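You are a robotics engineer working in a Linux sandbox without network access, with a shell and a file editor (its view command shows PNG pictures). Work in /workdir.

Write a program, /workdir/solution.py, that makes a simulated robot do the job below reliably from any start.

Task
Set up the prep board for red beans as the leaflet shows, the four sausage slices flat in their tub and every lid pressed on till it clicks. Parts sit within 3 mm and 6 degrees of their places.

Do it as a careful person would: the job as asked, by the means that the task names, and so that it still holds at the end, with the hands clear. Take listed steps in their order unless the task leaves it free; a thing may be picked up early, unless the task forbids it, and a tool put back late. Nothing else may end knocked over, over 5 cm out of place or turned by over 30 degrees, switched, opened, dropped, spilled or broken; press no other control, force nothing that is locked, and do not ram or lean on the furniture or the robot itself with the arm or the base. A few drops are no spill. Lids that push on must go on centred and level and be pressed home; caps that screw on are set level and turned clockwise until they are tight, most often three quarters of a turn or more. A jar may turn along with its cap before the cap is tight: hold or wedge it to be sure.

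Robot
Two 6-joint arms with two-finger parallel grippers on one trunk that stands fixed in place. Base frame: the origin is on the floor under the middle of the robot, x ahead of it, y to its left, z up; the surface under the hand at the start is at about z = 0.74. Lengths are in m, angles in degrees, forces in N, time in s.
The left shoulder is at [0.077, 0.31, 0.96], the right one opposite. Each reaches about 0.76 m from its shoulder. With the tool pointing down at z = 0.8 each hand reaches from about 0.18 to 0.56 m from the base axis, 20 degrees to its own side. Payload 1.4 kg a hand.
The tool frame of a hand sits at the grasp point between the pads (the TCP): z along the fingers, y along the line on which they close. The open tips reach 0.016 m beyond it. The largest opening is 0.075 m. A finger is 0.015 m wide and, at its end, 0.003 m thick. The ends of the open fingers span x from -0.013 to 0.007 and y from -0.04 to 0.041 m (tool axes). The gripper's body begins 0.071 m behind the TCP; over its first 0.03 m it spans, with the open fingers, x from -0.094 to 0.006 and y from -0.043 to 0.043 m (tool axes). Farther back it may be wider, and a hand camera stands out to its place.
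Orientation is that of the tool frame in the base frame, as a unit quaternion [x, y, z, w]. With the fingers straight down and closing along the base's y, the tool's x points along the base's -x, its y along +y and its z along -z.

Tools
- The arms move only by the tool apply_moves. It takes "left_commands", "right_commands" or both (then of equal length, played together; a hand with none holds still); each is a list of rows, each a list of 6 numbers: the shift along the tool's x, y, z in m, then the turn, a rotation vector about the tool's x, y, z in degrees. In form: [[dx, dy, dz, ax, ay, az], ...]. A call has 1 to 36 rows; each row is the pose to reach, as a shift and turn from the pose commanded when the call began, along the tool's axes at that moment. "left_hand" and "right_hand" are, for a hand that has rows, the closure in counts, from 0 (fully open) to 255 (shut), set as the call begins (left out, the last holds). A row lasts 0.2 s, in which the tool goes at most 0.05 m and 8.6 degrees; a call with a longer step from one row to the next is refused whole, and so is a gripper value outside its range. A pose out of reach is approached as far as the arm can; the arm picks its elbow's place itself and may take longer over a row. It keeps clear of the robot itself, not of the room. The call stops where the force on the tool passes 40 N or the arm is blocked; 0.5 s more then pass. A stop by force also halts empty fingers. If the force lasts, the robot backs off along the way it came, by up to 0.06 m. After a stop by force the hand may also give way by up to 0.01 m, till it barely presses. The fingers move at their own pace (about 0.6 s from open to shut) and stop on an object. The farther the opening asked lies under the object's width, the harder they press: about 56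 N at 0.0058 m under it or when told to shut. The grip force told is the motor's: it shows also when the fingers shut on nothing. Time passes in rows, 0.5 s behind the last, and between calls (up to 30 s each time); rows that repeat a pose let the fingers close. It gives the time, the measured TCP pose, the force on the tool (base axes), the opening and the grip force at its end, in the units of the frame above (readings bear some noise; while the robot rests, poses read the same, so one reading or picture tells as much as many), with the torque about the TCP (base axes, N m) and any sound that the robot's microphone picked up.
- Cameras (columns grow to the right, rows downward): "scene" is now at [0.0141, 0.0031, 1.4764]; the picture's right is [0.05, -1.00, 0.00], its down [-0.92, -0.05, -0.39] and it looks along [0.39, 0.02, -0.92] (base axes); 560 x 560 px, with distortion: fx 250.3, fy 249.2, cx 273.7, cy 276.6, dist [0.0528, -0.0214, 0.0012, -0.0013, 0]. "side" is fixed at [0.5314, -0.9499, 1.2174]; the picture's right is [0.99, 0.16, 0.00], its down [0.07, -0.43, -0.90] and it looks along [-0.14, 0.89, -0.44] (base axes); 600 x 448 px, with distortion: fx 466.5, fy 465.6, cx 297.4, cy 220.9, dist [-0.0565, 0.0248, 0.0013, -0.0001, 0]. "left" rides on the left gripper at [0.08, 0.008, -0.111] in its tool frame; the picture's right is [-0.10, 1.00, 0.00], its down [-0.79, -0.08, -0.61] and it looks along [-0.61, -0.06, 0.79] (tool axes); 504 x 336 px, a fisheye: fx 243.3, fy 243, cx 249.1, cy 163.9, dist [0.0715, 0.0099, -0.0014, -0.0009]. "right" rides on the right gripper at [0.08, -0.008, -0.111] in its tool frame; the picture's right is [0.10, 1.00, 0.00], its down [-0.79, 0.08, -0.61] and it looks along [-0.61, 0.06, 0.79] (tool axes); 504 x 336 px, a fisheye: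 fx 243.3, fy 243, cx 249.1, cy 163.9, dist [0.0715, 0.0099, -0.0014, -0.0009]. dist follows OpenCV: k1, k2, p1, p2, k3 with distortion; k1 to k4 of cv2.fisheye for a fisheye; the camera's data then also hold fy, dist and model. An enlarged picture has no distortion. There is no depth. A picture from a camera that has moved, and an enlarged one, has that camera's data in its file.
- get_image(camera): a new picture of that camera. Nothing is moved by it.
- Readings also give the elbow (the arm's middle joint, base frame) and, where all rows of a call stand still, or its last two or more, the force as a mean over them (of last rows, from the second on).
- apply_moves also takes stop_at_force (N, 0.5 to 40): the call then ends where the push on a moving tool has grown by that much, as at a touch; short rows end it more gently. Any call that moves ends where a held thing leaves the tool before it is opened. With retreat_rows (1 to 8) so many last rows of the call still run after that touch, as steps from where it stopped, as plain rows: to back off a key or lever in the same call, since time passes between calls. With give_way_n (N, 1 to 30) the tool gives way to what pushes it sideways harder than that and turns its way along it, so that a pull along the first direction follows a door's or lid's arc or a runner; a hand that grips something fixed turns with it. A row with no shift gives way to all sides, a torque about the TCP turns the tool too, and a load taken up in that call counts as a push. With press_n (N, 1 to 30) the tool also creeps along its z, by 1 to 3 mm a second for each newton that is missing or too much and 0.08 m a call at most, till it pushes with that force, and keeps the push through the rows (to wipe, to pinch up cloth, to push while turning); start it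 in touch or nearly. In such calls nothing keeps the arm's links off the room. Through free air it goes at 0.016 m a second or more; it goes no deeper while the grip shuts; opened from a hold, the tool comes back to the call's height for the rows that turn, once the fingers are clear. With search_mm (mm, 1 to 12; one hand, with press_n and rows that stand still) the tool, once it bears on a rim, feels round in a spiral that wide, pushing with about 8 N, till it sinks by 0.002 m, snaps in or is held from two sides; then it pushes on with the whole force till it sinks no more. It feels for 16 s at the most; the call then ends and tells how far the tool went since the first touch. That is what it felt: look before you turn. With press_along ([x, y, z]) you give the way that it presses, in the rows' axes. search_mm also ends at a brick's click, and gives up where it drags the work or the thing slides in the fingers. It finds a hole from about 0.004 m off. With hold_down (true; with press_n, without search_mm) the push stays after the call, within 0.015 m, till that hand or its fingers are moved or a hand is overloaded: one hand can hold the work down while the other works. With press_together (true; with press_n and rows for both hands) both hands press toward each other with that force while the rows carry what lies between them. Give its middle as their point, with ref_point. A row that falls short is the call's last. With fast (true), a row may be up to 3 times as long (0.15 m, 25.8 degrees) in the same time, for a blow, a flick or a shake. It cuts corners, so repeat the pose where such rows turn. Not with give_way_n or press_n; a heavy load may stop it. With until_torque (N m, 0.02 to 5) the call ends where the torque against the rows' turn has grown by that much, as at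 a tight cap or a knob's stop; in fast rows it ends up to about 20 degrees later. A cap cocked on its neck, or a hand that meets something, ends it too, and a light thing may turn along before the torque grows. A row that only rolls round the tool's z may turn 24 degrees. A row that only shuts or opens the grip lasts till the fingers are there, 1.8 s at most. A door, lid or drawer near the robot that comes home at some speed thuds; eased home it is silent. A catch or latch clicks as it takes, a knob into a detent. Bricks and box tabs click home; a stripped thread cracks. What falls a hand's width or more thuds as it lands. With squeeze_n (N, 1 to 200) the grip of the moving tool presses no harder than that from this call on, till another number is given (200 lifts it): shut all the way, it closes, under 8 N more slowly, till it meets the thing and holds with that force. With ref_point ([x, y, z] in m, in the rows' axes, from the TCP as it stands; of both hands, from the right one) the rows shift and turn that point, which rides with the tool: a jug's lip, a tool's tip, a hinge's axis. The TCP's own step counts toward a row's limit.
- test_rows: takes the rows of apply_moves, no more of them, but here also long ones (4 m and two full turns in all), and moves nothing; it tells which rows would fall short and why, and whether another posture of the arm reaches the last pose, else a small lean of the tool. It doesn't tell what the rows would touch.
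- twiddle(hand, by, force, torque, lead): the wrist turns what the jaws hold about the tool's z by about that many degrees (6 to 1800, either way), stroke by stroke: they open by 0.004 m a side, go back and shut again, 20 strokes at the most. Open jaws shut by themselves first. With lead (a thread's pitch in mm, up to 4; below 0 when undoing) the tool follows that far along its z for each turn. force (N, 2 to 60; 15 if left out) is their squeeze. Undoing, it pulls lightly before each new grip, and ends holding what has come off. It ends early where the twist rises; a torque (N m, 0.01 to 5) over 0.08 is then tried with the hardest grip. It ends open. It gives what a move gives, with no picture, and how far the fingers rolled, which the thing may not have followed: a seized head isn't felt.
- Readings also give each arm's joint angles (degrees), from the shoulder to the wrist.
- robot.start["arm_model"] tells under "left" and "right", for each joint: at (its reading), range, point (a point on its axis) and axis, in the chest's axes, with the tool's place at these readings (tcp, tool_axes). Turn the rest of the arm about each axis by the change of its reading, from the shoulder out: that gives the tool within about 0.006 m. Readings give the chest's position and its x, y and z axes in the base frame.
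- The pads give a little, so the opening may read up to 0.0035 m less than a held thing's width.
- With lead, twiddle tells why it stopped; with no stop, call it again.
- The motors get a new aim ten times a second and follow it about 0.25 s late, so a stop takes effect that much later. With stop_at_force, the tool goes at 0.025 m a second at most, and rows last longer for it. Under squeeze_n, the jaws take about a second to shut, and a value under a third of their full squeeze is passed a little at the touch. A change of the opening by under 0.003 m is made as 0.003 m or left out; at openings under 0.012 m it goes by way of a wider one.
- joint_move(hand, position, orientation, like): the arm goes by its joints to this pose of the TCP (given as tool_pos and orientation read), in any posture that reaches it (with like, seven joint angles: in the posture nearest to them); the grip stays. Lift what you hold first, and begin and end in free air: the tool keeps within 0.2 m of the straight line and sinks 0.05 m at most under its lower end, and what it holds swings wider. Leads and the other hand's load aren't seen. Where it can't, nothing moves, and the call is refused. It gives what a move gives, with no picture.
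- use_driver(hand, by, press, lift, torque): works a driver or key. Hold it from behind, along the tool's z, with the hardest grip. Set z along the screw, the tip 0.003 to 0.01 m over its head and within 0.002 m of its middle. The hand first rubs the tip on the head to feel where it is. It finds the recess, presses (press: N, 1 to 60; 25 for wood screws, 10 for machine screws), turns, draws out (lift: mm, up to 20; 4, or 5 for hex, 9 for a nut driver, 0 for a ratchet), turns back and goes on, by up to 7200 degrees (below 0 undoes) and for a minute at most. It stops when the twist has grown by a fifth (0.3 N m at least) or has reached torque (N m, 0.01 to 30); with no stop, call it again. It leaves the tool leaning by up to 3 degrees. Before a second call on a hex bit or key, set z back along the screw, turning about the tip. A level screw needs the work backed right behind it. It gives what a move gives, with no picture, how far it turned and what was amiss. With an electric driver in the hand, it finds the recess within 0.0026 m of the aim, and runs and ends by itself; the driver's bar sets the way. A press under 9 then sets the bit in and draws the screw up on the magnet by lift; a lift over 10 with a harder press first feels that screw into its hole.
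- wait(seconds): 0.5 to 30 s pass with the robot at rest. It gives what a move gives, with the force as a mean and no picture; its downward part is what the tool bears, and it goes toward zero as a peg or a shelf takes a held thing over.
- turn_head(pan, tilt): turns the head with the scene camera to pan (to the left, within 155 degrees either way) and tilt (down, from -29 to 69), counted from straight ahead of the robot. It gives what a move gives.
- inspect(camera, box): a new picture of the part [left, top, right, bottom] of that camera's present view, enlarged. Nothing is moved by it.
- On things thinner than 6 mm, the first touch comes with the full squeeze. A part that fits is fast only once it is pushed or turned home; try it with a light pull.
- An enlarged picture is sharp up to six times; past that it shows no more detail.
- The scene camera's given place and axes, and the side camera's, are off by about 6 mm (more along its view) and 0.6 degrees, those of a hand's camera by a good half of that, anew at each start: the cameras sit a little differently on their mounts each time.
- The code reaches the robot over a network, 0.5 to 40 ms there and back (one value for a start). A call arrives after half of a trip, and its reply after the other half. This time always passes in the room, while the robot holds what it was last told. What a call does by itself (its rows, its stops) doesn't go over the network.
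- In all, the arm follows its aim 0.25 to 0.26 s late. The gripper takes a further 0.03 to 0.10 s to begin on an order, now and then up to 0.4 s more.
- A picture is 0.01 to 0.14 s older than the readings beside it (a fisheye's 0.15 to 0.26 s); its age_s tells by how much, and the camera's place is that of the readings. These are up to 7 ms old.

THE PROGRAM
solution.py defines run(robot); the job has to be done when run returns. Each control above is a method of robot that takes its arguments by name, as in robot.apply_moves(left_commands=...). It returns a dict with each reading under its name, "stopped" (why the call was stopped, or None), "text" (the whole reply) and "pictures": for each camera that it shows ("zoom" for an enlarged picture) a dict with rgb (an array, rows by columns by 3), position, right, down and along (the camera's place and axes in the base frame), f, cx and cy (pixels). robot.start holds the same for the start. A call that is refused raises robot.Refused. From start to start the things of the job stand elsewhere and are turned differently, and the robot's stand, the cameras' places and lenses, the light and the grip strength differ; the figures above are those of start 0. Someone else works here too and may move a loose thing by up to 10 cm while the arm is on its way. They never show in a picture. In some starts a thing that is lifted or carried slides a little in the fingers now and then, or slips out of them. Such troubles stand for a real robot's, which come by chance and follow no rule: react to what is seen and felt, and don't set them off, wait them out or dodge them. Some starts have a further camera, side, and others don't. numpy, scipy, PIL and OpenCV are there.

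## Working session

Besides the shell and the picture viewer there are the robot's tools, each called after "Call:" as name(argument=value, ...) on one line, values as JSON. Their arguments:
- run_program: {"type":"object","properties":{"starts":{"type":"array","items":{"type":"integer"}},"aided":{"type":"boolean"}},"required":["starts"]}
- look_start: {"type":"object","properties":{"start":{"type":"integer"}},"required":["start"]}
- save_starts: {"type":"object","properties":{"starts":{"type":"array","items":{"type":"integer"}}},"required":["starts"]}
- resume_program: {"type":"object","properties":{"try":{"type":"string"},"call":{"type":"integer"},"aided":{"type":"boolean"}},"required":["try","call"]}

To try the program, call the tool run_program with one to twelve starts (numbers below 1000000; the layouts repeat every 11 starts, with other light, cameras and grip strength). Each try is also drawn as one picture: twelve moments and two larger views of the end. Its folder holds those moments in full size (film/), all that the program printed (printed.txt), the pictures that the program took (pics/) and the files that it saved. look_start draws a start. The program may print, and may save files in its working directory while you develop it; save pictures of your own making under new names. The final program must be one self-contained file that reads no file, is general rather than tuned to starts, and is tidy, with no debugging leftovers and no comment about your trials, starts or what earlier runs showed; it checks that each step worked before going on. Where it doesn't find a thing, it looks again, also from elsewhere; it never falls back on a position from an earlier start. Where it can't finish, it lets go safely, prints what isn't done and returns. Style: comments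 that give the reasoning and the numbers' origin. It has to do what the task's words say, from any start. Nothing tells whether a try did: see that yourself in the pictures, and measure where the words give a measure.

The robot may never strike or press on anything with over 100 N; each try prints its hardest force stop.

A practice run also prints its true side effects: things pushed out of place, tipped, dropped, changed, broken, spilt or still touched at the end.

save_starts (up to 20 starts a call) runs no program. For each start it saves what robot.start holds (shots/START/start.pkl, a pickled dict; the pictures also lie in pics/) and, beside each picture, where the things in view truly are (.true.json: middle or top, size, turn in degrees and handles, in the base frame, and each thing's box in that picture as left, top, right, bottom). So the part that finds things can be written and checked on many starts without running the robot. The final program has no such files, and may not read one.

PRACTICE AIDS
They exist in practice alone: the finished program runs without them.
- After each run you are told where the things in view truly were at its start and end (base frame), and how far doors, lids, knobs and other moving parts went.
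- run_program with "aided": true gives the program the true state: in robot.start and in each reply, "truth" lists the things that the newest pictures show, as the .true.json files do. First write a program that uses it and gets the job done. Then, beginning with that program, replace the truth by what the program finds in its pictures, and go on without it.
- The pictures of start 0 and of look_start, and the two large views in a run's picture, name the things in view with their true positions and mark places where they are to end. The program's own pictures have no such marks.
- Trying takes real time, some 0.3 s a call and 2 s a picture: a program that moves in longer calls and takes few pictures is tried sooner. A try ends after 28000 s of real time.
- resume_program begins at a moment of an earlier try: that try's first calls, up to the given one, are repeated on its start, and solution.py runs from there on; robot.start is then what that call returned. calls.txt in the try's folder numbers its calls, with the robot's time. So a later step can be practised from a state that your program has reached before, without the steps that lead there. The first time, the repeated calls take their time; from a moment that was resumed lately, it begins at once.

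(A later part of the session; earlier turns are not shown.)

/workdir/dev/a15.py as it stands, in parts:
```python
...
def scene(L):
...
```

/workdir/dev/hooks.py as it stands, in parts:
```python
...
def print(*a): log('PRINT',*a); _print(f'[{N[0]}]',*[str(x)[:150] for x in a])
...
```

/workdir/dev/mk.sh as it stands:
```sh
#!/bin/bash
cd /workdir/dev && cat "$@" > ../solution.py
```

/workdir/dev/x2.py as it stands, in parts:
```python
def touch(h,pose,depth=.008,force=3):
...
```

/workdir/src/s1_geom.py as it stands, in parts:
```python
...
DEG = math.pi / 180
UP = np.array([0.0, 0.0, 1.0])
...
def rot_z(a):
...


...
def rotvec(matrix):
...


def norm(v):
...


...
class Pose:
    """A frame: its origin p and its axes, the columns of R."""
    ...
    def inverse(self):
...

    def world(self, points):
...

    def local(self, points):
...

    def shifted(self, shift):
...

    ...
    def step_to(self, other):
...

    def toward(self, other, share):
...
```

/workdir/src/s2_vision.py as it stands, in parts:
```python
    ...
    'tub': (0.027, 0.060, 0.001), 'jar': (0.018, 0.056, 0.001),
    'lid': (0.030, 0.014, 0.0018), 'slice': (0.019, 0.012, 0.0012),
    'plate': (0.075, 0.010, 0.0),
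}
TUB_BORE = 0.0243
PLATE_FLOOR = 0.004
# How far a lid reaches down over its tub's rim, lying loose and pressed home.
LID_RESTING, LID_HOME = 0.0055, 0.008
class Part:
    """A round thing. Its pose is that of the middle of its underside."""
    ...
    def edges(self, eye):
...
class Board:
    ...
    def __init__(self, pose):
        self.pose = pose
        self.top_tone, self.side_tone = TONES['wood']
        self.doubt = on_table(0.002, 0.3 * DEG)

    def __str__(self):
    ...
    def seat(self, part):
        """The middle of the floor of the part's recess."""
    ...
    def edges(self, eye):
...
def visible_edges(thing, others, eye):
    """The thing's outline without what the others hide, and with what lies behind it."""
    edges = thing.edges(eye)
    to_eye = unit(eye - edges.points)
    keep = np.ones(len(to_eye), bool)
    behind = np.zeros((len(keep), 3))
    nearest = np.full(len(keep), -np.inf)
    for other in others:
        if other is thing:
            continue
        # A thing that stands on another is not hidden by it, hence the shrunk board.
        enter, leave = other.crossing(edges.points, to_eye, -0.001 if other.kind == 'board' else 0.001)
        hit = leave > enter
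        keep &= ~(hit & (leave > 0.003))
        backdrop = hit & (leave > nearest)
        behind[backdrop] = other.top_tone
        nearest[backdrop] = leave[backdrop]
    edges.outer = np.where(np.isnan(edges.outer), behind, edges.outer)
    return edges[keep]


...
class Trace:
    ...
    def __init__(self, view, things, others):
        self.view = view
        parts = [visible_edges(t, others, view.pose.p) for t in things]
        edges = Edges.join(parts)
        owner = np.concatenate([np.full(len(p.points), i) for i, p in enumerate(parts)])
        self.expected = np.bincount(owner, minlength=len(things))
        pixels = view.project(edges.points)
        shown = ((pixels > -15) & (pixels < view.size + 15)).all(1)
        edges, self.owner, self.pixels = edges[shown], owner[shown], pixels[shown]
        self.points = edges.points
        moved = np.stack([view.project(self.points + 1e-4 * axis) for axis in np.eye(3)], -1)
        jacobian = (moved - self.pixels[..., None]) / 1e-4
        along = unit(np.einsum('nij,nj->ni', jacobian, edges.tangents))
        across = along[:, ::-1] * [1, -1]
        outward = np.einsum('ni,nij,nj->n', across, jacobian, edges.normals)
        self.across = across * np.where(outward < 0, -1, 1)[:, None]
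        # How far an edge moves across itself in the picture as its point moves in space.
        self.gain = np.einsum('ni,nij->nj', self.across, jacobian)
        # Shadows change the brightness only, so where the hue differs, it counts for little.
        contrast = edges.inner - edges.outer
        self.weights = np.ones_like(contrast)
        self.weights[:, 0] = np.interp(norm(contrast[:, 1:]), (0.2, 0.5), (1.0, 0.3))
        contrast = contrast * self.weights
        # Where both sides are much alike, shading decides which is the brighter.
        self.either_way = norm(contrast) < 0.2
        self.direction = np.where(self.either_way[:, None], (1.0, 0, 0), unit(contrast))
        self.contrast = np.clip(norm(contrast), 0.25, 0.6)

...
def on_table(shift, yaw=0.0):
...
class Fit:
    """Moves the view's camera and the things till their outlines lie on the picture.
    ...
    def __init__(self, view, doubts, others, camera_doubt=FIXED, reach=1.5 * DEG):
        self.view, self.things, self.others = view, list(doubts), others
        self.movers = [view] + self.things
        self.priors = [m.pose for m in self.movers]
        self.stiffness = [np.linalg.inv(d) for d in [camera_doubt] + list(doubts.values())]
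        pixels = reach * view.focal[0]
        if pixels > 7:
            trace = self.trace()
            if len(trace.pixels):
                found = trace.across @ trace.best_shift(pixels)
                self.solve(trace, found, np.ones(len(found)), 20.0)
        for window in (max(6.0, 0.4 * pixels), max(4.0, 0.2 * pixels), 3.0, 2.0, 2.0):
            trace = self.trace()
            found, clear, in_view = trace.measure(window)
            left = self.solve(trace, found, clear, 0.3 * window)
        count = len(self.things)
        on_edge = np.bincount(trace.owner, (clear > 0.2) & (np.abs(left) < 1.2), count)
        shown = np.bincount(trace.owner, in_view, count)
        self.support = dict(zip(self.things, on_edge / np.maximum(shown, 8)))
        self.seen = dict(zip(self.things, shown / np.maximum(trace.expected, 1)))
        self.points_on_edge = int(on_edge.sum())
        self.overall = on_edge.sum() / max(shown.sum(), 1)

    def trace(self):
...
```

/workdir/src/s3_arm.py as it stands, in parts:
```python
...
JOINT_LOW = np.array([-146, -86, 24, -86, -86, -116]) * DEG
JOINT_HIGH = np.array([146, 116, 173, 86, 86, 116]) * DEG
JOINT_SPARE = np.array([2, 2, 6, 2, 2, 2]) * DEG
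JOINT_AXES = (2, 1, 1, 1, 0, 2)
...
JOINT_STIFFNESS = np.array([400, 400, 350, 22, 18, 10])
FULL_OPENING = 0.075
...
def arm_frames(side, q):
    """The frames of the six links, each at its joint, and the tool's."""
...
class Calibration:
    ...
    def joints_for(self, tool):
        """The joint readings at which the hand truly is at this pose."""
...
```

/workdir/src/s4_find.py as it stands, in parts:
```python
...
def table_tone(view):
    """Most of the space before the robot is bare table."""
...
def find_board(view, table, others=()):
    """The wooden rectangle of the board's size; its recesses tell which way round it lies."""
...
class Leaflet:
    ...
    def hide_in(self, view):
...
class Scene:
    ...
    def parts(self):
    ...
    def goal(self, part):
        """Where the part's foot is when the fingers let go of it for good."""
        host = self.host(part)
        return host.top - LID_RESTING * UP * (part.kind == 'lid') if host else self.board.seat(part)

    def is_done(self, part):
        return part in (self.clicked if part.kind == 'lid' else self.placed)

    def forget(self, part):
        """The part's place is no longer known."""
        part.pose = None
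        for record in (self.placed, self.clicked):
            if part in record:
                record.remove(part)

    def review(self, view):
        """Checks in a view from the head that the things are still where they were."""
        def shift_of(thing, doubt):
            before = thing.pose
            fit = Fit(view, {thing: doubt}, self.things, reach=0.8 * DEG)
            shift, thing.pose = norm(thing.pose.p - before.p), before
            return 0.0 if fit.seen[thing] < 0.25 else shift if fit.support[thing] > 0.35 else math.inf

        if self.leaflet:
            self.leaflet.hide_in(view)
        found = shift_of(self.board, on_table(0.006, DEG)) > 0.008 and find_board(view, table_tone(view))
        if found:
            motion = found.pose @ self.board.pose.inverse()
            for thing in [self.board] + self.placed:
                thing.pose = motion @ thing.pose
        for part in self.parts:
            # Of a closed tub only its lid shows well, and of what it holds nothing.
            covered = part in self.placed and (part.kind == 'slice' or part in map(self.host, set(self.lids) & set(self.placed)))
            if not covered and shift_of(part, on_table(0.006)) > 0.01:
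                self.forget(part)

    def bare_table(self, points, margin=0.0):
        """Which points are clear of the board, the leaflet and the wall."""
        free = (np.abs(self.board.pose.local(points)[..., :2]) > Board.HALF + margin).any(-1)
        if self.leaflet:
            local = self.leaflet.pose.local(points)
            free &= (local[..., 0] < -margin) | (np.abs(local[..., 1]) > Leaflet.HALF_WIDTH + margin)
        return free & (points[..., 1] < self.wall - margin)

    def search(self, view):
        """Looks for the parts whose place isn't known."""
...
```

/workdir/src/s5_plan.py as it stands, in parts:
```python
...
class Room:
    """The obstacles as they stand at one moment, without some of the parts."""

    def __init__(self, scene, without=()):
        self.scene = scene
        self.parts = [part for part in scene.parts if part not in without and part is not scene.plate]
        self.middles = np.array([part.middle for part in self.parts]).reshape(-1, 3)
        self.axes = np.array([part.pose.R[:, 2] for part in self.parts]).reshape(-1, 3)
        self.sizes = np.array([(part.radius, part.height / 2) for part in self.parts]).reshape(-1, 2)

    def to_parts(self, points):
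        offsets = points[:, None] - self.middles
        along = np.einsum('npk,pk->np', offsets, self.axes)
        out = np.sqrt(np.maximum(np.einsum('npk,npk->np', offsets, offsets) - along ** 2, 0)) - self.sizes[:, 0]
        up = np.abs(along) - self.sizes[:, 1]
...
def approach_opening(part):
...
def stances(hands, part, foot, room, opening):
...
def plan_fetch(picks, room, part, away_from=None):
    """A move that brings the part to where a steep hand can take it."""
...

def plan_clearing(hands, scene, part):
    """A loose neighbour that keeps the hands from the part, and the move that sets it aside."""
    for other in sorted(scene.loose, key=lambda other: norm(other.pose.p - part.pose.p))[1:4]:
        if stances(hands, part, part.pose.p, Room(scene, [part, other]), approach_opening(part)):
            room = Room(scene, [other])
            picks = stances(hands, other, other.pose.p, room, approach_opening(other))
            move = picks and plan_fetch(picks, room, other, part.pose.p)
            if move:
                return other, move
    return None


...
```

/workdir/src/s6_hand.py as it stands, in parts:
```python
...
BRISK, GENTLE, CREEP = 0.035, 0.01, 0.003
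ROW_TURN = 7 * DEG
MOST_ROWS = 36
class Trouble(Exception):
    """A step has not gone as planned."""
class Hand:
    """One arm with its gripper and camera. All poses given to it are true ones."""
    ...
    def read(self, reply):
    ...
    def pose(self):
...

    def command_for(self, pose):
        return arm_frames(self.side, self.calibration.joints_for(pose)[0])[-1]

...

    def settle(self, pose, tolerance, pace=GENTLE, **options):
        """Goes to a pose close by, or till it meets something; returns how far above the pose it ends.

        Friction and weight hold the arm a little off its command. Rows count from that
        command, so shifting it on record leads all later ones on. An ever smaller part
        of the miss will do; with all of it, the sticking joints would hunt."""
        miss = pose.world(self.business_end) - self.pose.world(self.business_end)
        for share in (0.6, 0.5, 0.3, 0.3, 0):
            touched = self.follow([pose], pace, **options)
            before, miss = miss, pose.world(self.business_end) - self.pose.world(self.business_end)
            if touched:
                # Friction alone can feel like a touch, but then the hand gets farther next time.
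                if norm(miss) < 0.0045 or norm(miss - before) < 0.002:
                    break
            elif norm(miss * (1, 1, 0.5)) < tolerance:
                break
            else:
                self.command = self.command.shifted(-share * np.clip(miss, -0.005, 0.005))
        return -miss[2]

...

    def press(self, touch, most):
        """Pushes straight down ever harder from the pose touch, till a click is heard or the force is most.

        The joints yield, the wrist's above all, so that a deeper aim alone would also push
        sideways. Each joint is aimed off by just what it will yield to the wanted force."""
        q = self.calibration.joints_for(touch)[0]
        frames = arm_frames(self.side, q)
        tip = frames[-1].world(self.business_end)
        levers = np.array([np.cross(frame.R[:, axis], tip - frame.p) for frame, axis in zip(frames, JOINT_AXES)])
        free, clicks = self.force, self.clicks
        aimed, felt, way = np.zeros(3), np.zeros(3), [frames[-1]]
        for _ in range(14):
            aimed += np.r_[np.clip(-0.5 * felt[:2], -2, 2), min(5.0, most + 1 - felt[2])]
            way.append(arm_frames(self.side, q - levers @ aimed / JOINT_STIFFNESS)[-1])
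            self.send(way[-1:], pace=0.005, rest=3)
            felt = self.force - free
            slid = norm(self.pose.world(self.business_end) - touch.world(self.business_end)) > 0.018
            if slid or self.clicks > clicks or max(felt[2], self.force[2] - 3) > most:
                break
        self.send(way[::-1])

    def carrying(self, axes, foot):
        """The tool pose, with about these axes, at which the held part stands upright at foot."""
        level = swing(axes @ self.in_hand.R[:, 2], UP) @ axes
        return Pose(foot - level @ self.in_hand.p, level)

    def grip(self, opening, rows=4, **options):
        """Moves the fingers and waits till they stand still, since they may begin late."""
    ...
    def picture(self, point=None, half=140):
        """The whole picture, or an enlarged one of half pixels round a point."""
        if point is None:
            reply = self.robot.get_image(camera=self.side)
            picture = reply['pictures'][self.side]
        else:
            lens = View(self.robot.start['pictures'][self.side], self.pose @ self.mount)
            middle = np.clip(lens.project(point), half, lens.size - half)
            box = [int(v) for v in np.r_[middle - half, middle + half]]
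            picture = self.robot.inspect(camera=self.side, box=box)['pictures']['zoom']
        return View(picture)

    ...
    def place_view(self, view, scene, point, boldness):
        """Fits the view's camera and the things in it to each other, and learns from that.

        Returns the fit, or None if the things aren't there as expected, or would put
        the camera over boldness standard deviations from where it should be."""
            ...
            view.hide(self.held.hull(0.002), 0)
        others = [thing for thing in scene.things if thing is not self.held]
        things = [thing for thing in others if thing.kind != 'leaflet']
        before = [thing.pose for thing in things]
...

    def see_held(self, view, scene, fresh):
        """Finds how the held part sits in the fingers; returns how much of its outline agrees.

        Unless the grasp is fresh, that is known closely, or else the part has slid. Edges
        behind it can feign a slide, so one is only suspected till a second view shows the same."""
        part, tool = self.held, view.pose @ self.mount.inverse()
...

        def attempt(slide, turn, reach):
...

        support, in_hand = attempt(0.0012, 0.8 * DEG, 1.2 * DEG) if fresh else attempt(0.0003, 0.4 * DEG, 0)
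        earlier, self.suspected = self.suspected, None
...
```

```bash
cd /workdir; cat > solution.py <<'EOF'
import numpy as np
def run(robot):
    def show(r):
        print({k:r[k] for k in ('time','stopped','right_tool_pos','right_orientation')})
        print([l for l in r['text'].split('\n') if not l.startswith(('left','right','chest','time','head'))], [k for k in r if not k.startswith(('left','right'))])
    show(robot.apply_moves(right_commands=[[-.04*i,0,0,0,0,0] for i in range(1,12)]+[[-.44+.04*i,0,0,0,0,0] for i in range(1,8)]))
    show(robot.apply_moves(right_commands=[[0,0,0,0,0,0]]*3))
    show(robot.apply_moves(right_commands=[[.025*i,0,0,0,0,0] for i in range(1,5)]+[[.1,0,0,0,0,0]]*3))
EOF
grep -n "^\[18[0-3]\]" runs/018_start12/log.txt | cut -c1-260; grep -n -A12 "DRAW_IN" runs/018_start12/log.txt | grep -v "TRUE in\|view\|target" | cut -c1-200 | head -40
```

```text
283:[180]   l send n=1 t=297.1 {'pace': 0.035, 'rest': 5} op=None z=0.8324 err=[4.4, 0.1, 1.5, -0.2, -0.7, 0.1] F=[-0.6, 0.2, 0.9] w=0.0567 g=0.1 
284:[180] PRINT Trouble: the sausage slice is not where it was.
285:[181]   l send n=5 t=297.8 {'pace': 0.035, 'rest': 0} op=None z=0.8381 err=[6.5, -1.0, -10.1, -0.2, -1.2, -0.0] F=[-0.1, 0.5, 0.9] w=0.0567 g=0.0 
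286:[182]   l send n=17 t=302.8 {'pace': 0.035, 'rest': 5} op=None z=1.2946 err=[3.6, -3.4, -15.4, 0.4, 0.2, -0.4] F=[-0.0, 0.1, -0.8] w=0.0567 g=0.0 
577:[415] DRAW_IN white lid [ 0.7749 -0.3679  0.74  ] right [-0.0647  0.0061  0.    ]
578-[416]   r send n=5 t=642.5 {'pace': 0.035, 'rest': 0} op=None z=0.8436 err=[1.7, 0.2, -5.0, -0.0, 0.2, -0.0] F=[-0.4, -0.2, -1.1] w=0.0 g=5.4 
579-[417]   r send n=22 t=648.4 {'pace': 0.035, 'rest': 5} op=0.075 z=0.8752 err=[0.6, 2.3, -1.0, -0.4, 0.6, 0.1] F=[-3.4, 0.4, 0.3] w=0.0749 g=0.0 
582-[419]   r send n=0 t=651.9 {'rest': 4, 'squeeze_n': 40} op=0 z=0.8713 err=[1.5, 2.9, -1.0, -0.2, 0.0, -0.0] F=[-0.1, 0.1, -0.0] w=0.0 g=7.1 
583-[420]   r send n=1 t=654.9 {'pace': 0.01} op=None z=0.7736 err=[0.4, -0.9, -1.4, 0.1, 0.3, -0.1] F=[-3.4, 0.7, 1.1] w=0.0 g=7.2 
584-[421]   r send n=1 t=657.2 {'pace': 0.003} op=None z=0.7603 err=[3.6, -0.0, 3.5, -0.0, -0.5, 0.0] F=[-3.3, 0.2, 2.1] w=0.0 g=7.4 
585-[422]    TRUE new place tub lid [0.786, -0.362, 0.747] tilt 0 nearest old [0.791, -0.363, 0.747]
586-[422]   r send n=5 t=661.1 {'pace': 0.005} op=None z=0.7511 err=[1.1, 0.4, -6.0, 0.2, 0.6, -0.3] F=[2.0, -0.5, -1.3] w=0.0 g=7.5 
587-[423]   r send n=5 t=663.1 {'pace': 0.035, 'rest': 0} op=None z=0.8716 err=[2.3, -0.5, -4.2, -0.1, 0.1, -0.0] F=[0.1, 1.0, -0.5] w=0.0 g=7.3 
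588-[424]   r send n=21 t=668.8 {'pace': 0.035, 'rest': 5} op=None z=1.3085 err=[3.7, -1.5, -1.5, 0.2, 0.5, -0.3] F=[0.3, 0.2, 0.4] w=0.0 g=6.7 
589-[428] SURVEY 17 missing []
590:[428] DRAW_IN white lid [ 0.7776 -0.3655  0.74  ] right [-0.0697  0.0064  0.    ]
591-[429]   r send n=21 t=677.4 {'pace': 0.035, 'rest': 5} op=0.075 z=0.8743 err=[0.4, 0.5, -1.8, -0.4, 0.1, 0.1] F=[-2.7, 0.5, 0.4] w=0.0749 g=0.0 
594-[431]   r send n=0 t=681.0 {'rest': 4, 'squeeze_n': 40} op=0 z=0.8772 err=[1.2, 0.4, -2.2, -0.1, -0.0, 0.0] F=[-0.8, 0.2, -0.1] w=0.0 g=1.8 
595-[432]   r send n=1 t=684.1 {'pace': 0.01} op=None z=0.7741 err=[1.8, -0.8, -0.9, -0.1, -0.0, -0.2] F=[-3.6, 0.5, 0.8] w=0.0 g=2.3 
596-[433]   r send n=1 t=686.2 {'pace': 0.003} op=None z=0.7630 err=[3.9, -0.3, 6.2, -0.3, -1.1, -0.0] F=[-1.1, 0.4, 2.0] w=0.0 g=2.1 
597-[434]    TRUE new place tub lid [0.727, -0.356, 0.747] tilt 0 nearest old [0.786, -0.362, 0.747]
598-[434]   r send n=5 t=690.1 {'pace': 0.005} op=None z=0.7639 err=[6.6, -0.4, 7.2, -0.1, -2.1, -0.2] F=[2.1, -0.4, 1.0] w=0.0 g=2.5 
599-[435]   r send n=5 t=692.1 {'pace': 0.035, 'rest': 0} op=None z=0.8722 err=[2.4, 0.5, -4.2, 0.0, -0.0, 0.0] F=[-0.1, 0.3, -0.6] w=0.0 g=2.1 
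600-[436]   r send n=21 t=697.8 {'pace': 0.035, 'rest': 5} op=None z=1.3050 err=[3.5, 0.1, -5.0, -0.1, 0.3, -0.2] F=[0.5, 0.6, 0.6] w=0.0 g=1.9 
601-[440] SURVEY 17 missing []
602-[440] TAKE white lid right tilt 49 bite 2 rel 0 at [ 0.7181 -0.3592  0.74  ] r=0.661 cost 1.4
```

Call:
run_program(starts=[0])

```text
start 0: the program ran to its end; ended at 4 s after 3 calls; force stops 0; side effects: none; picture: runs/020_start0/film.png
truly, at the start (base frame, m): prep board middle [0.515, 0.129, 0.751], turned -91.0 degrees; celery tub middle [0.547, 0.467, 0.77], turned -88.0 degrees; pepper tub middle [0.704, 0.358, 0.77], turned -99.0 degrees; onion tub middle [0.661, 0.087, 0.77], turned 171.0 degrees; sausage tub middle [0.665, 0.484, 0.77], turned 124.0 degrees; cajun seasoning jar middle [0.539, 0.341, 0.768], turned 148.0 degrees; black pepper jar middle [0.362, 0.289, 0.768], turned -154.0 degrees; bouillon jar middle [0.407, 0.439, 0.768], turned 152.0 degrees; thyme jar middle [0.666, 0.206, 0.768], turned 4.0 degrees; thick sausage slice middle [0.356, -0.288, 0.746], turned 159.0 degrees; thick sausage slice middle [0.357, 0.043, 0.746], turned 145.0 degrees; thick sausage slice middle [0.657, -0.032, 0.746], turned -80.0 degrees; thick sausage slice middle [0.357, -0.212, 0.746], turned -132.0 degrees; tub lid middle [0.604, -0.127, 0.747], turned -92.0 degrees; tub lid middle [0.632, -0.434, 0.747], turned 105.0 degrees; tub lid middle [0.452, -0.359, 0.747], turned -108.0 degrees
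truly, at the end (base frame, m): prep board middle [0.515, 0.129, 0.751], turned -91.0 degrees; celery tub middle [0.547, 0.467, 0.77], turned -88.0 degrees; pepper tub middle [0.704, 0.358, 0.77], turned -99.0 degrees; onion tub middle [0.661, 0.087, 0.77], turned 171.0 degrees; sausage tub middle [0.665, 0.484, 0.77], turned 124.0 degrees; cajun seasoning jar middle [0.539, 0.341, 0.768], turned 148.0 degrees; black pepper jar middle [0.362, 0.289, 0.768], turned -154.0 degrees; bouillon jar middle [0.407, 0.439, 0.768], turned 152.0 degrees; thyme jar middle [0.666, 0.206, 0.768], turned 4.0 degrees; thick sausage slice middle [0.356, -0.288, 0.746], turned 159.0 degrees; thick sausage slice middle [0.357, 0.043, 0.746], turned 145.0 degrees; thick sausage slice middle [0.657, -0.032, 0.746], turned -80.0 degrees; thick sausage slice middle [0.357, -0.212, 0.746], turned -132.0 degrees; tub lid middle [0.604, -0.127, 0.747], turned -92.0 degrees; tub lid middle [0.632, -0.434, 0.747], turned 105.0 degrees; tub lid middle [0.452, -0.359, 0.747], turned -108.0 degrees
{'time': 1.1, 'stopped': None, 'right_tool_pos': [0.4946, -0.1848, 0.9591], 'right_orientation': [-0.001, 0.996, 0.023, 0.083]}
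[] ['stopped', 'text', 'time', 'chest position', 'chest axes', 'head pan, tilt', 'pictures']
{'time': 2.3, 'stopped': None, 'right_tool_pos': [0.4985, -0.1837, 0.9578], 'right_orientation': [0.0, 0.996, 0.024, 0.089]}
[] ['stopped', 'text', 'time', 'chest position', 'chest axes', 'head pan, tilt', 'pictures']
{'time': 4.2, 'stopped': None, 'right_tool_pos': [0.3572, -0.196, 0.9606], 'right_orientation': [-0.005, 1.0, 0.003, -0.002]}
[] ['stopped', 'text', 'time', 'chest position', 'chest axes', 'head pan, tilt', 'pictures']
```

```bash
cd /workdir/dev; cat a15.py a23.py x6.py x0.py | cut -c1-240
```

```text
from lib import *
LAY=pickle.load(open('lay.pkl','rb'))
class H:
    def __init__(s,side): s.side=side; s.calibration=Calibration(side)
HS=[H(s) for s in SIDES]
def scene(L):
    sc=Scene(); sc.board=Board(Pose(*L['board'])); sc.leaflet=Leaflet(Pose(*L['leaf'])); sc.wall=L['wall']
    for p,x in zip(sc.all_parts,L['parts']): p.pose=Pose(x)
    return sc
def best(part,foot,room,op):
    o=[(c+ho.cost,h.side[0],round(ho.tilt/DEG),round(ho.bite*1e3),round(wrap(hd-bearing(h.side,foot)[0])/DEG)) for h in HS for ho in holds(part) for c,hd in [best_stance(h,ho,foot,room,op)]]
    return min(o)
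if __name__=='__main__':
  for s,L in enumerate(LAY):
    t0=time.time(); sc=scene(L); out=[]
    for p in sc.all_parts[1:]:
        r=min(bearing(h,p.pose.p)[1] for h in SIDES)
        if r<.55: continue
        b=best(p,p.pose.p,Room(sc,[p]),approach_opening(p))
        if b[0]>2.5: out.append(f'{p} r={r:.3f} now={b[0]:.1f},{b[1:]} bare={best(p,p.pose.p,Room(sc,sc.parts),approach_opening(p))[0]:.1f}')
    print(s,round(time.time()-t0),*out,sep='\n   ')
from a15 import *
for s,L in enumerate(LAY):
    sc=scene(L)
    for p in sc.lids+sc.slices:
        if min(bearing(d,p.pose.p)[1] for d in SIDES)>.66:
            o=stances(HS,p,p.pose.p,Room(sc,[p]),approach_opening(p)); t0=time.time(); d=plan_drag(HS,sc,p)
            print(s,p,round(min(bearing(d,p.pose.p)[1] for d in SIDES),3),o and (round(o[0].hold.tilt/DEG),o[0].hold.bite,o[0].stretched),d and (d.pull,d.axes[:,2],round(d.hand.calibration.joints_for(d.tool(p.pose.p,p.height))[0][2]/DEG)),r
np.set_printoptions(precision=1,suppress=True,linewidth=200)
LOG=open('log.txt','w')
def log(*a): print(*a,file=LOG,flush=True)
class S: pass
def state(h):
    T=h.reply['truth']; tub=[t for t in T if t['name']=='celery tub'][0]; c=np.array(tub['centre'])
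    lid=min((t for t in T if t['name']=='tub lid'),key=lambda t:norm(np.array(t['centre'])-c))
    return (np.array(lid['centre'])-c-(0,0,.029))*1e3,lid['tilt'],tub['tilt'],c
def rep(h,tag):
    d,a,b,c=state(h); log(tag,'lid-tub',d,'tilt',a,b,'tub',np.round(c*1e3),'F',h.force,'z',round(h.reading.p[2]*1e3,1),h.reply.get('heard') or '',(h.reply['stopped'] or '')[:120])
def run(robot):
    h=Hand(robot,'left'); h.send([])
    P=h.reading; rep(h,'start'); d=state(h)[0]
    Z=P.shifted(-d/1e3)   # lid at home
    def goto(off):
        h.send([h.command.shifted(UP*.012)],pace=GENTLE)
        for k in range(2):
            h.settle(Z.shifted(np.r_[off,12.5]/1e3),.0006,CREEP)
            e=state(h)[0]-np.r_[off,12.5]; Z.p[:]=h.reading.p-state(h)[0]/1e3
            if norm(e[:2])<.8: break
        rep(h,f'--- above {off}')
    for off in ((0,0),(1,0),(0,1),(0,2),(2,0),(3,0),(0,3),(-3,0),(2,-3),(-4,2),(5,0),(0,0)):
        goto(np.array(off,float))
        h.follow([Z.shifted(np.r_[off,1.5]/1e3)],CREEP,stop_at_force=6); rep(h,'down')
        if state(h)[0][2]>3.5 or state(h)[1]>3:
            down=list(h.command.R.T@-UP)
            r=robot.apply_moves(left_commands=[[0]*6]*4,press_n=8,search_mm=6,press_along=down); h.read(r); h.command=h.reading
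            rep(h,'search'); log('    ',r['time'],[l for l in r['text'].split('\n') if l.split(':')[0].strip() not in r][:3],[ (k,r[k]) for k in r if 'search' in k or 'press' in k])
        if h.clicks: break
import pickle
np.set_printoptions(precision=4,suppress=True,linewidth=200)
MM=np.array([1e3,1e3,1e3,1/DEG,1/DEG,1/DEG])
def save(view,things,others,name,scale=1.5):
    im=cv2.resize((view.rgb*(0.6+0.4*view.usable[...,None])).astype(np.uint8),None,fx=scale,fy=scale,interpolation=cv2.INTER_CUBIC)[...,::-1].copy()
    tr=Trace(view,things,others); f,c,v=tr.measure(2.0)
    for u,ff,cc,vv in zip(tr.pixels,f,c,v):
        if vv: cv2.circle(im,tuple((((u+.5)*scale-.5)*8).astype(int)),8,(255,255,0) if cc>.2 and abs(ff)<1.2 else (255,0,255),-1,shift=3)
    cv2.imwrite(name+'.jpg',im)
def go(h,pose,**k): return h.follow(sweep(h.side,h.pose,pose),**k)
def look(h,sc,point,half=140,name=None):
    v=h.picture(point if half else None,half); e=h.pose@h.mount
    f=h.place_view(v,sc,point)
    print('look',name,None if f is None else (round(f.overall,2),f.points_on_edge),np.round(e.step_to(v.pose)*MM,1))
    if name: save(v,[t for t in sc.things if t.kind!='leaflet' and t is not h.held],sc.things,name)
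    return v,f
def setup(robot,sides=SIDES):
    H={s:Hand(robot,s) for s in SIDES}; sc=Scene()
    for s,h in H.items(): go(h,parked(s))
    robot.turn_head(pan=0,tilt=58); robot.wait(seconds=.5)
    full=View(robot.get_image(camera='scene')['pictures']['scene']); Z=[]
    for y in (.41,0,-.41):
        u=full.project(np.array([[x,y+dy,z] for x,z in((.22,.74),(.83,.8)) for dy in(-.27,.27)]))
        Z.append(robot.inspect(camera='scene',box=[int(b) for b in np.r_[u.min(0),u.max(0)]])['pictures']['zoom'])
    v=stitch(Z); tab=table_tone(v); sc.board=find_board(v,tab); sc.leaflet=find_leaflet(v,tab); sc.wall=find_wall(full); sc.search(v)
    print('found',len(sc.parts),'wall',sc.wall)
    for s in sides:
        h=H[s]; m=SIDES[s]
        for k,(az,r,z,hd,tl) in enumerate(((-35,.40,.93,0,15),(-30,.42,.90,40,10),(-15,.48,.90,-25,35))):
            p=arm_base(s)*(1,1,0)+rot_z(az*m*DEG)@(r,0,z)
            go(h,Pose(p,tool_axes((az+hd)*m*DEG,tl*DEG)),rest=2)
            print(h.see_fingers(h.picture(h.pose.p,100)),np.round(camera_mount(s).step_to(h.mount)*MM,1))
            look(h,sc,p*(1,1,0)+UP*TABLE_Z,0,f'cal_{s}{k}')
        if s!=list(sides)[-1]: go(h,parked(s))
    return H,sc
def rep(h,tag,target=None):
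    r=h.reply
    print(tag,'p',h.pose.p,'cmd-err',np.round(h.command.step_to(h.reading)*MM,1),'F',h.force,'w',h.opening,'g',r[h.side+'_grip_force'],'stop',r['stopped'],[l for l in r['text'].split('\n') if ':' not in l or 'sound' in l or 'heard' in l])
```

```bash
cd /workdir; cp -r src src_bak1; cat > /tmp/ed.py <<'EOF'
def edit(path,*pairs):
    s=open(path).read()
    for a,b in pairs:
        assert s.count(a)==1,(path,s.count(a),a)
        s=s.replace(a,b)
    open(path,'w').write(s)
def between(path,a,b,new):
    s=open(path).read(); assert s.count(a)==1,(a,s.count(a)); i=s.index(a); j=s.index(b,i+1) if b else len(s)
    open(path,'w').write(s[:i]+new+s[j:])
EOF
cp /tmp/ed.py dev/ed.py; cd dev; python3 - <<'EOF'
from ed import *
edit('../src/s2_vision.py',
("'lid': (0.030, 0.014, 0.0018), 'slice': (0.019, 0.012, 0.0012),","'lid': (0.0303, 0.014, 0.0012), 'slice': (0.0188, 0.012, 0.0012),"),
("TUB_BORE = 0.0243\n","TUB_BORE, TUB_FLOOR = 0.0243, 0.004\n"),
("        self.doubt = on_table(0.002, 0.3 * DEG)\n","        # All else is mapped from it, the arms included.\n        self.doubt = on_table(0.0005, 0.1 * DEG)\n"),
("""        keep &= ~(hit & (leave > 0.003))
        backdrop = hit & (leave > nearest)
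""","""        hides = hit & (leave > 0.003)
        if (thing.kind, other.kind) == ('slice', 'tub'):
            # What lies in a tub shows through its mouth.
            exits = other.pose.local(edges.points + leave[:, None] * to_eye)
            hides &= (enter > 0) | (norm(exits[:, :2]) > TUB_BORE - 0.001)
        keep &= ~hides
        backdrop = hit & (leave > nearest)
"""),
("""    edge, and seen the share of it that is in view.\"\"\"""","""    edge, and seen the share of it that is in view.\"\"\""""),
("        self.expected = np.bincount(owner, minlength=len(things))\n",""),
("""        self.seen = dict(zip(self.things, shown / np.maximum(trace.expected, 1)))
""","""        self.seen = {thing: points / len(thing.edges(view.pose.p).points) for thing, points in zip(self.things, shown)}
"""),
)
between('../src/s4_find.py',"    def is_done(self, part):","    def bare_table(",'''    def is_done(self, part):
        return part in (self.clicked if part.kind == 'lid' else self.placed)

    def anchor(self):
        """Whatever is in its place rides with the board, within the play that it has there."""
        stack = TUB_FLOOR
        for part in self.placed:
            host = self.host(part)
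            foot, play = self.board.seat(host or part), 0.0005
            if part.kind == 'lid':
                foot[2] += host.height - (LID_HOME if part in self.clicked else LID_RESTING)
            elif part.kind == 'slice':
                foot[2] += stack
                stack, play = stack + part.height, 0.003
            part.pose, part.doubt = Pose(foot), on_table(play)

    def forget(self, part):
        """The part's place is no longer known."""
        part.pose = None
        for record in (self.placed, self.clicked):
            if part in record:
                record.remove(part)

    def review(self, view):
        """The parts that a view from the head doesn't show where they were."""
        def shift_of(thing, doubt):
            before = thing.pose
            fit = Fit(view, {thing: doubt}, self.things, reach=0.8 * DEG)
            shift, thing.pose = norm(thing.pose.p - before.p), before
            return 0.0 if fit.seen[thing] < 0.25 else shift if fit.support[thing] > 0.35 else math.inf

        if self.leaflet:
            self.leaflet.hide_in(view)
        if shift_of(self.board, on_table(0.006, DEG)) > 0.008:
            self.board = find_board(view, table_tone(view)) or self.board
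        self.anchor()
        # Of a closed tub only its lid shows well, and of what it holds too little.
        covered = [part if part.kind == 'slice' else self.host(part) for part in self.placed]
        return [part for part in self.parts if part not in covered and shift_of(part, on_table(0.006)) > 0.01]

''')
edit('../src/s4_find.py',
("""        return host.top - LID_RESTING * UP * (part.kind == 'lid') if host else self.board.seat(part)
""","""        if not host:
            return self.board.seat(part)
        mouth = host.top if host in self.placed else self.board.seat(host) + UP * host.height
        return mouth - LID_RESTING * UP * (part.kind == 'lid')
"""))
edit('../src/s5_plan.py',
('''    """The obstacles as they stand at one moment, without some of the parts."""

    def __init__(self, scene, without=()):
        self.scene = scene
        self.parts = [part for part in scene.parts if part not in without and part is not scene.plate]
''','''    """The obstacles as they stand, without some of the parts, and with others also at their goals."""

    def __init__(self, scene, without=(), coming=()):
        self.scene = scene
        self.parts = [part for part in scene.parts if part not in without and part is not scene.plate]
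        self.parts += [Part(part.kind, part.colour, Pose(scene.goal(part))) for part in coming]
'''),
('''def plan_clearing(hands, scene, part):''','''def plan_rescue(hands, scene, coming):
    """A loose part that the coming one would shut in at its goal, and the move that fetches it first."""
    for part in scene.loose:
        if part is coming or norm(part.pose.p - scene.goal(coming)) > 0.24:
            continue
        now, then = (stances(hands, part, part.pose.p, room, approach_opening(part))
                     for room in (Room(scene, [part]), Room(scene, [part, coming], [coming])))
        if now and (not then or then[0].cost > now[0].cost + 1):
            move = plan_fetch(now, Room(scene, [part], scene.tubs + scene.lids), part)
            if move:
                return part, move
    return None


def plan_clearing(hands, scene, part):'''))
between('../src/s6_hand.py',"    def command_for(self, pose):","    def settle(",'''    def command_for(self, pose, push=(0, 0, 0)):
        """The command that brings the tool to a pose, where it pushes with the force push.

        The joints yield, the wrist's above all, so that a deeper aim alone would also push
        sideways. Each joint is aimed off by just what it will yield to that force."""
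        q = self.calibration.joints_for(pose)[0]
        frames = arm_frames(self.side, q)
        tip = frames[-1].world(self.business_end)
        levers = np.array([np.cross(frame.R[:, axis], tip - frame.p) for frame, axis in zip(frames, JOINT_AXES)])
        q = np.clip(q + levers @ push / JOINT_STIFFNESS, JOINT_LOW - JOINT_SPARE, JOINT_HIGH + JOINT_SPARE)
        return arm_frames(self.side, q)[-1]

    def send(self, commands, opening=None, pace=BRISK, rest=2, lag=math.inf, **options):
        """Goes through commanded poses in straight lines, at most pace a row, and stays for rest rows.

        With stop_at_force it returns whether it touched something. Any other stop is
        trouble, and so is ending over lag short of the command."""
        poses = [self.command]
        for end in commands:
            start = poses[-1]
            step = start.step_to(end)
            count = math.ceil(max(norm(step[:3]) / pace, norm(step[3:]) / ROW_TURN, 1e-9))
            poses += [start.toward(end, (i + 1) / count) for i in range(count)]
        poses = poses[1:] + poses[-1:] * rest
        if opening is not None:
            options[f'{self.side}_hand'] = int(round(255 * (1 - opening / FULL_OPENING)))
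        for first in range(0, len(poses), MOST_ROWS):
            batch = poses[first:first + MOST_ROWS]
            steps = [self.command.inverse() @ pose for pose in batch]
            rows = [[*step.p, *np.degrees(rotvec(step.R))] for step in steps]
            self.read(self.robot.apply_moves(**{f'{self.side}_commands': rows}, **options))
            reason = self.reply['stopped']
            if reason:
                # The reply tells where a stop has left the robot's command.
                way = [a.toward(b, share) for a, b in zip([self.command] + batch, batch)
                       for share in np.linspace(0, 1, 21)]
                self.command = self.reading if 'the measured one' in reason else min(way, key=self.distance)
                if 'as much as was asked' in reason:
                    return True
                raise Trouble(f'the {self.side} hand {reason.split(";")[0]}')
            self.command = batch[-1]
            if self.distance(self.command) > lag:
                # A row out of reach is the call's last, and the reply doesn't tell.
                self.command = min(batch, key=self.distance)
                raise Trouble(f'the {self.side} hand falls short')
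        return False

    def distance(self, command):
        return norm(command.step_to(self.reading) * (1, 1, 1, 0.1, 0.1, 0.1))

    def follow(self, poses, pace=BRISK, **options):
        return self.send([self.command_for(pose) for pose in poses], pace=pace, lag=0.022, **options)

    def arrive(self, route, opening):
        """Follows a route through free air, and waits till the camera can take a sharp picture."""
        # A picture is up to 0.26 s old, so the soft wrist has to be at rest well before it.
        self.follow(route, rest=5, opening=opening)
        # Its weight holds the hand up to 6 mm off; any more, and the command on record is wrong.
        if norm(self.reading.p - self.command.p) > 0.009:
            self.command = Pose(self.reading.p, self.command.R)
            self.follow(route[-1:], rest=5)

''')
between('../src/s6_hand.py',"    def press(self, touch, most):","    def carrying(",'''    def press(self, touch, most):
        """Pushes straight down ever harder from the pose touch, till a click is heard or the force is most."""
        free, clicks = self.force, self.clicks
        push, felt, way = np.zeros(3), np.zeros(3), [self.command_for(touch)]
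        for _ in range(14):
            push -= np.r_[np.clip(-0.5 * felt[:2], -2, 2), min(5.0, most + 1 - felt[2])]
            way.append(self.command_for(touch, push))
            self.send(way[-1:], pace=0.005, rest=3)
            felt = self.force - free
            slid = norm(self.pose.world(self.business_end) - touch.world(self.business_end)) > 0.018
            if slid or self.clicks > clicks or max(felt[2], self.force[2] - 3) > most:
                break
        self.send(way[::-1])

    def stroke(self, poses, force):
        """Rests the fingertips on something with this force and draws it along through the poses."""
        self.send([self.command_for(poses[0], -force * UP)], pace=CREEP)
        self.send([self.command_for(pose, -force * UP) for pose in poses[1:]], pace=0.004)
        self.send([self.command_for(poses[-1].shifted(UP * 0.005))], pace=0.005)

''')
edit('../src/s6_hand.py',
("""            reply = self.robot.get_image(camera=self.side)
            picture = reply['pictures'][self.side]
""","""            picture = self.robot.get_image(camera=self.side)['pictures'][self.side]
"""),
("""        others = [thing for thing in scene.things if thing is not self.held]
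""","""        # So near, the hand's own shadow and the insides of things upset the expected contrasts.
        view.leniency = 0.4
        scene.anchor()
        others = [thing for thing in scene.things if thing is not self.held]
"""),
("""    def see_held(self, view, scene, fresh):""","""    def see_held(self, view, scene):"""),
("""        Unless the grasp is fresh, that is known closely, or else the part has slid. Edges
        behind it can feign a slide, so one is only suspected till a second view shows the same.""",
"""        That is known to a millimetre, or else the part has slid. Edges behind it can
        feign a slide, so one is only suspected till a second view shows the same."""),
("attempt(0.0012, 0.8 * DEG, 1.2 * DEG) if fresh else attempt(0.0003, 0.4 * DEG, 0)","attempt(0.001, 0.8 * DEG, 0)"),
)
EOF
grep -n "seen\[" ../src/*.py
```

```text
../src/s4_find.py:174:        if fit.seen[part] > 0.35:
../src/s4_find.py:270:            return 0.0 if fit.seen[thing] < 0.25 else shift if fit.support[thing] > 0.35 else math.inf
../src/s6_hand.py:219:            if not good or fit.support[thing] < 0.4 or fit.seen[thing] < 0.25:
```

```bash
cd /workdir/dev; cat > x7.py <<'EOF'
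np.set_printoptions(precision=1,suppress=True,linewidth=200)
LOG=open('log.txt','w')
def log(*a): print(*a,file=LOG,flush=True)
def state(h):
    T=h.reply['truth']; tub=[t for t in T if t['name']=='celery tub'][0]; c=np.array(tub['centre'])
    lid=min((t for t in T if t['name']=='tub lid'),key=lambda t:norm(np.array(t['centre'])-c))
    return (np.array(lid['centre'])-c-(0,0,.029))*1e3,lid['tilt'],tub['tilt'],c
def rep(h,tag):
    d,a,b,c=state(h); log(tag,'lid-tub',d,'tilt',a,b,'tub',np.round(c*1e3),'F',h.force,'z',round(h.reading.p[2]*1e3,1),h.reply.get('heard') or '',(h.reply['stopped'] or '')[:120])
def run(robot):
    h=Hand(robot,'left'); h.send([])
    P=h.reading; rep(h,'start'); d=state(h)[0]
    Z=P.shifted(-d/1e3)   # lid at home
    for off in ((3.5,0),(0,3.5),(-3.5,0),(0,-3.5),(5,-4),(-5,4),(0,0),(7,2)):
        off=np.array(off,float)
        h.send([h.command.shifted(UP*.012)],pace=GENTLE)
        for k in range(2):
            h.settle(Z.shifted(np.r_[off,12.5]/1e3),.0006,CREEP)
            e=state(h)[0]-np.r_[off,12.5]; Z.p[:]=h.reading.p-state(h)[0]/1e3
            if norm(e[:2])<.8: break
        rep(h,f'--- above {off}')
        h.follow([Z.shifted(np.r_[off,1.5]/1e3)],CREEP,stop_at_force=6); rep(h,'down')
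        h.grip(.069); rep(h,'released')
        h.follow([Z.shifted(UP*.025)],GENTLE); h.grip(0,squeeze_n=40)
        touch=Z.shifted(UP*.0135)
        h.settle(touch.shifted(UP*.007),.0015)
        h.send([h.command_for(touch,-4*UP)],pace=CREEP); rep(h,'touch')
        for k in range(2):
            h.send([h.command_for(touch.shifted(rot_z(a)[:,0]*.007),-4*UP) for a in np.arange(0,4)*math.pi/4+k*math.pi+math.pi/4],pace=.004,rest=1); rep(h,' rub')
        h.send([h.command_for(touch,-4*UP)],pace=CREEP); rep(h,'centre')
        h.follow([Z.shifted(UP*.025)],GENTLE); h.grip(.075); rep(h,'off')
        h.settle(Z.shifted(state(h)[0]/1e3),.001,CREEP); h.grip(0,7,squeeze_n=15)
        if h.clicks: break
EOF
./mk.sh ../src/s[1-6]*.py x7.py
```

```text
(no output)
```

Call:
resume_program(try="018_start12", call=614, aided=true)

```text
start 12: the program ran to its end; ended at 1324 s after 207 calls; force stops 0; side effects: pb celery lid is still touched; picture: runs/021_start12/film.png
truly, at the start (base frame, m): prep board middle [0.567, 0.129, 0.751], turned -90.0 degrees; celery tub middle [0.424, 0.383, 0.77], turned 139.0 degrees; pepper tub middle [0.387, 0.503, 0.77], turned 14.0 degrees; onion tub middle [0.686, 0.367, 0.77], turned -16.0 degrees; sausage tub middle [0.373, 0.243, 0.77], turned 48.0 degrees; cajun seasoning jar middle [0.47, 0.537, 0.768], turned 66.0 degrees; black pepper jar middle [0.503, 0.392, 0.768], turned 152.0 degrees; bouillon jar middle [0.5, 0.46, 0.768], turned -15.0 degrees; thyme jar middle [0.688, 0.041, 0.768], turned -123.0 degrees; thick sausage slice middle [0.337, 0.139, 0.746], turned 9.0 degrees; thick sausage slice middle [0.694, 0.161, 0.746], turned 26.0 degrees; thick sausage slice middle [0.356, -0.111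, 0.746], turned 59.0 degrees; thick sausage slice middle [0.429, -0.405, 0.746], turned 142.0 degrees; tub lid middle [0.675, -0.1, 0.747], turned 106.0 degrees; tub lid middle [0.684, -0.248, 0.747], turned -145.0 degrees; tub lid middle [0.791, -0.363, 0.747], turned 68.0 degrees
truly, at the end (base frame, m): prep board middle [0.567, 0.129, 0.751], turned -90.0 degrees; celery tub middle [0.609, 0.248, 0.778], turned 135.0 degrees; pepper tub middle [0.61, 0.169, 0.778], turned -52.0 degrees; onion tub middle [0.61, 0.089, 0.778], turned -84.0 degrees; sausage tub middle [0.61, 0.009, 0.778], turned 16.0 degrees; cajun seasoning jar middle [0.47, 0.537, 0.768], turned 66.0 degrees; black pepper jar middle [0.503, 0.392, 0.768], turned 152.0 degrees; bouillon jar middle [0.5, 0.46, 0.768], turned -15.0 degrees; thyme jar middle [0.688, 0.041, 0.768], turned -123.0 degrees; thick sausage slice middle [0.694, 0.161, 0.746], turned 26.0 degrees; tub lid middle [0.608, 0.247, 0.809], turned 137.0 degrees; tub lid middle [0.61, 0.169, 0.807], turned -109.0 degrees; tub lid middle [0.61, 0.089, 0.807], turned 116.0 degrees; tub lid middle [0.61, 0.009, 0.807], turned -163.0 degrees; leaflet middle [0.838, 0.1, 0.873], turned -90.0 degrees; small foam plate middle [0.527, -0.146, 0.745], turned -90.0 degrees
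```

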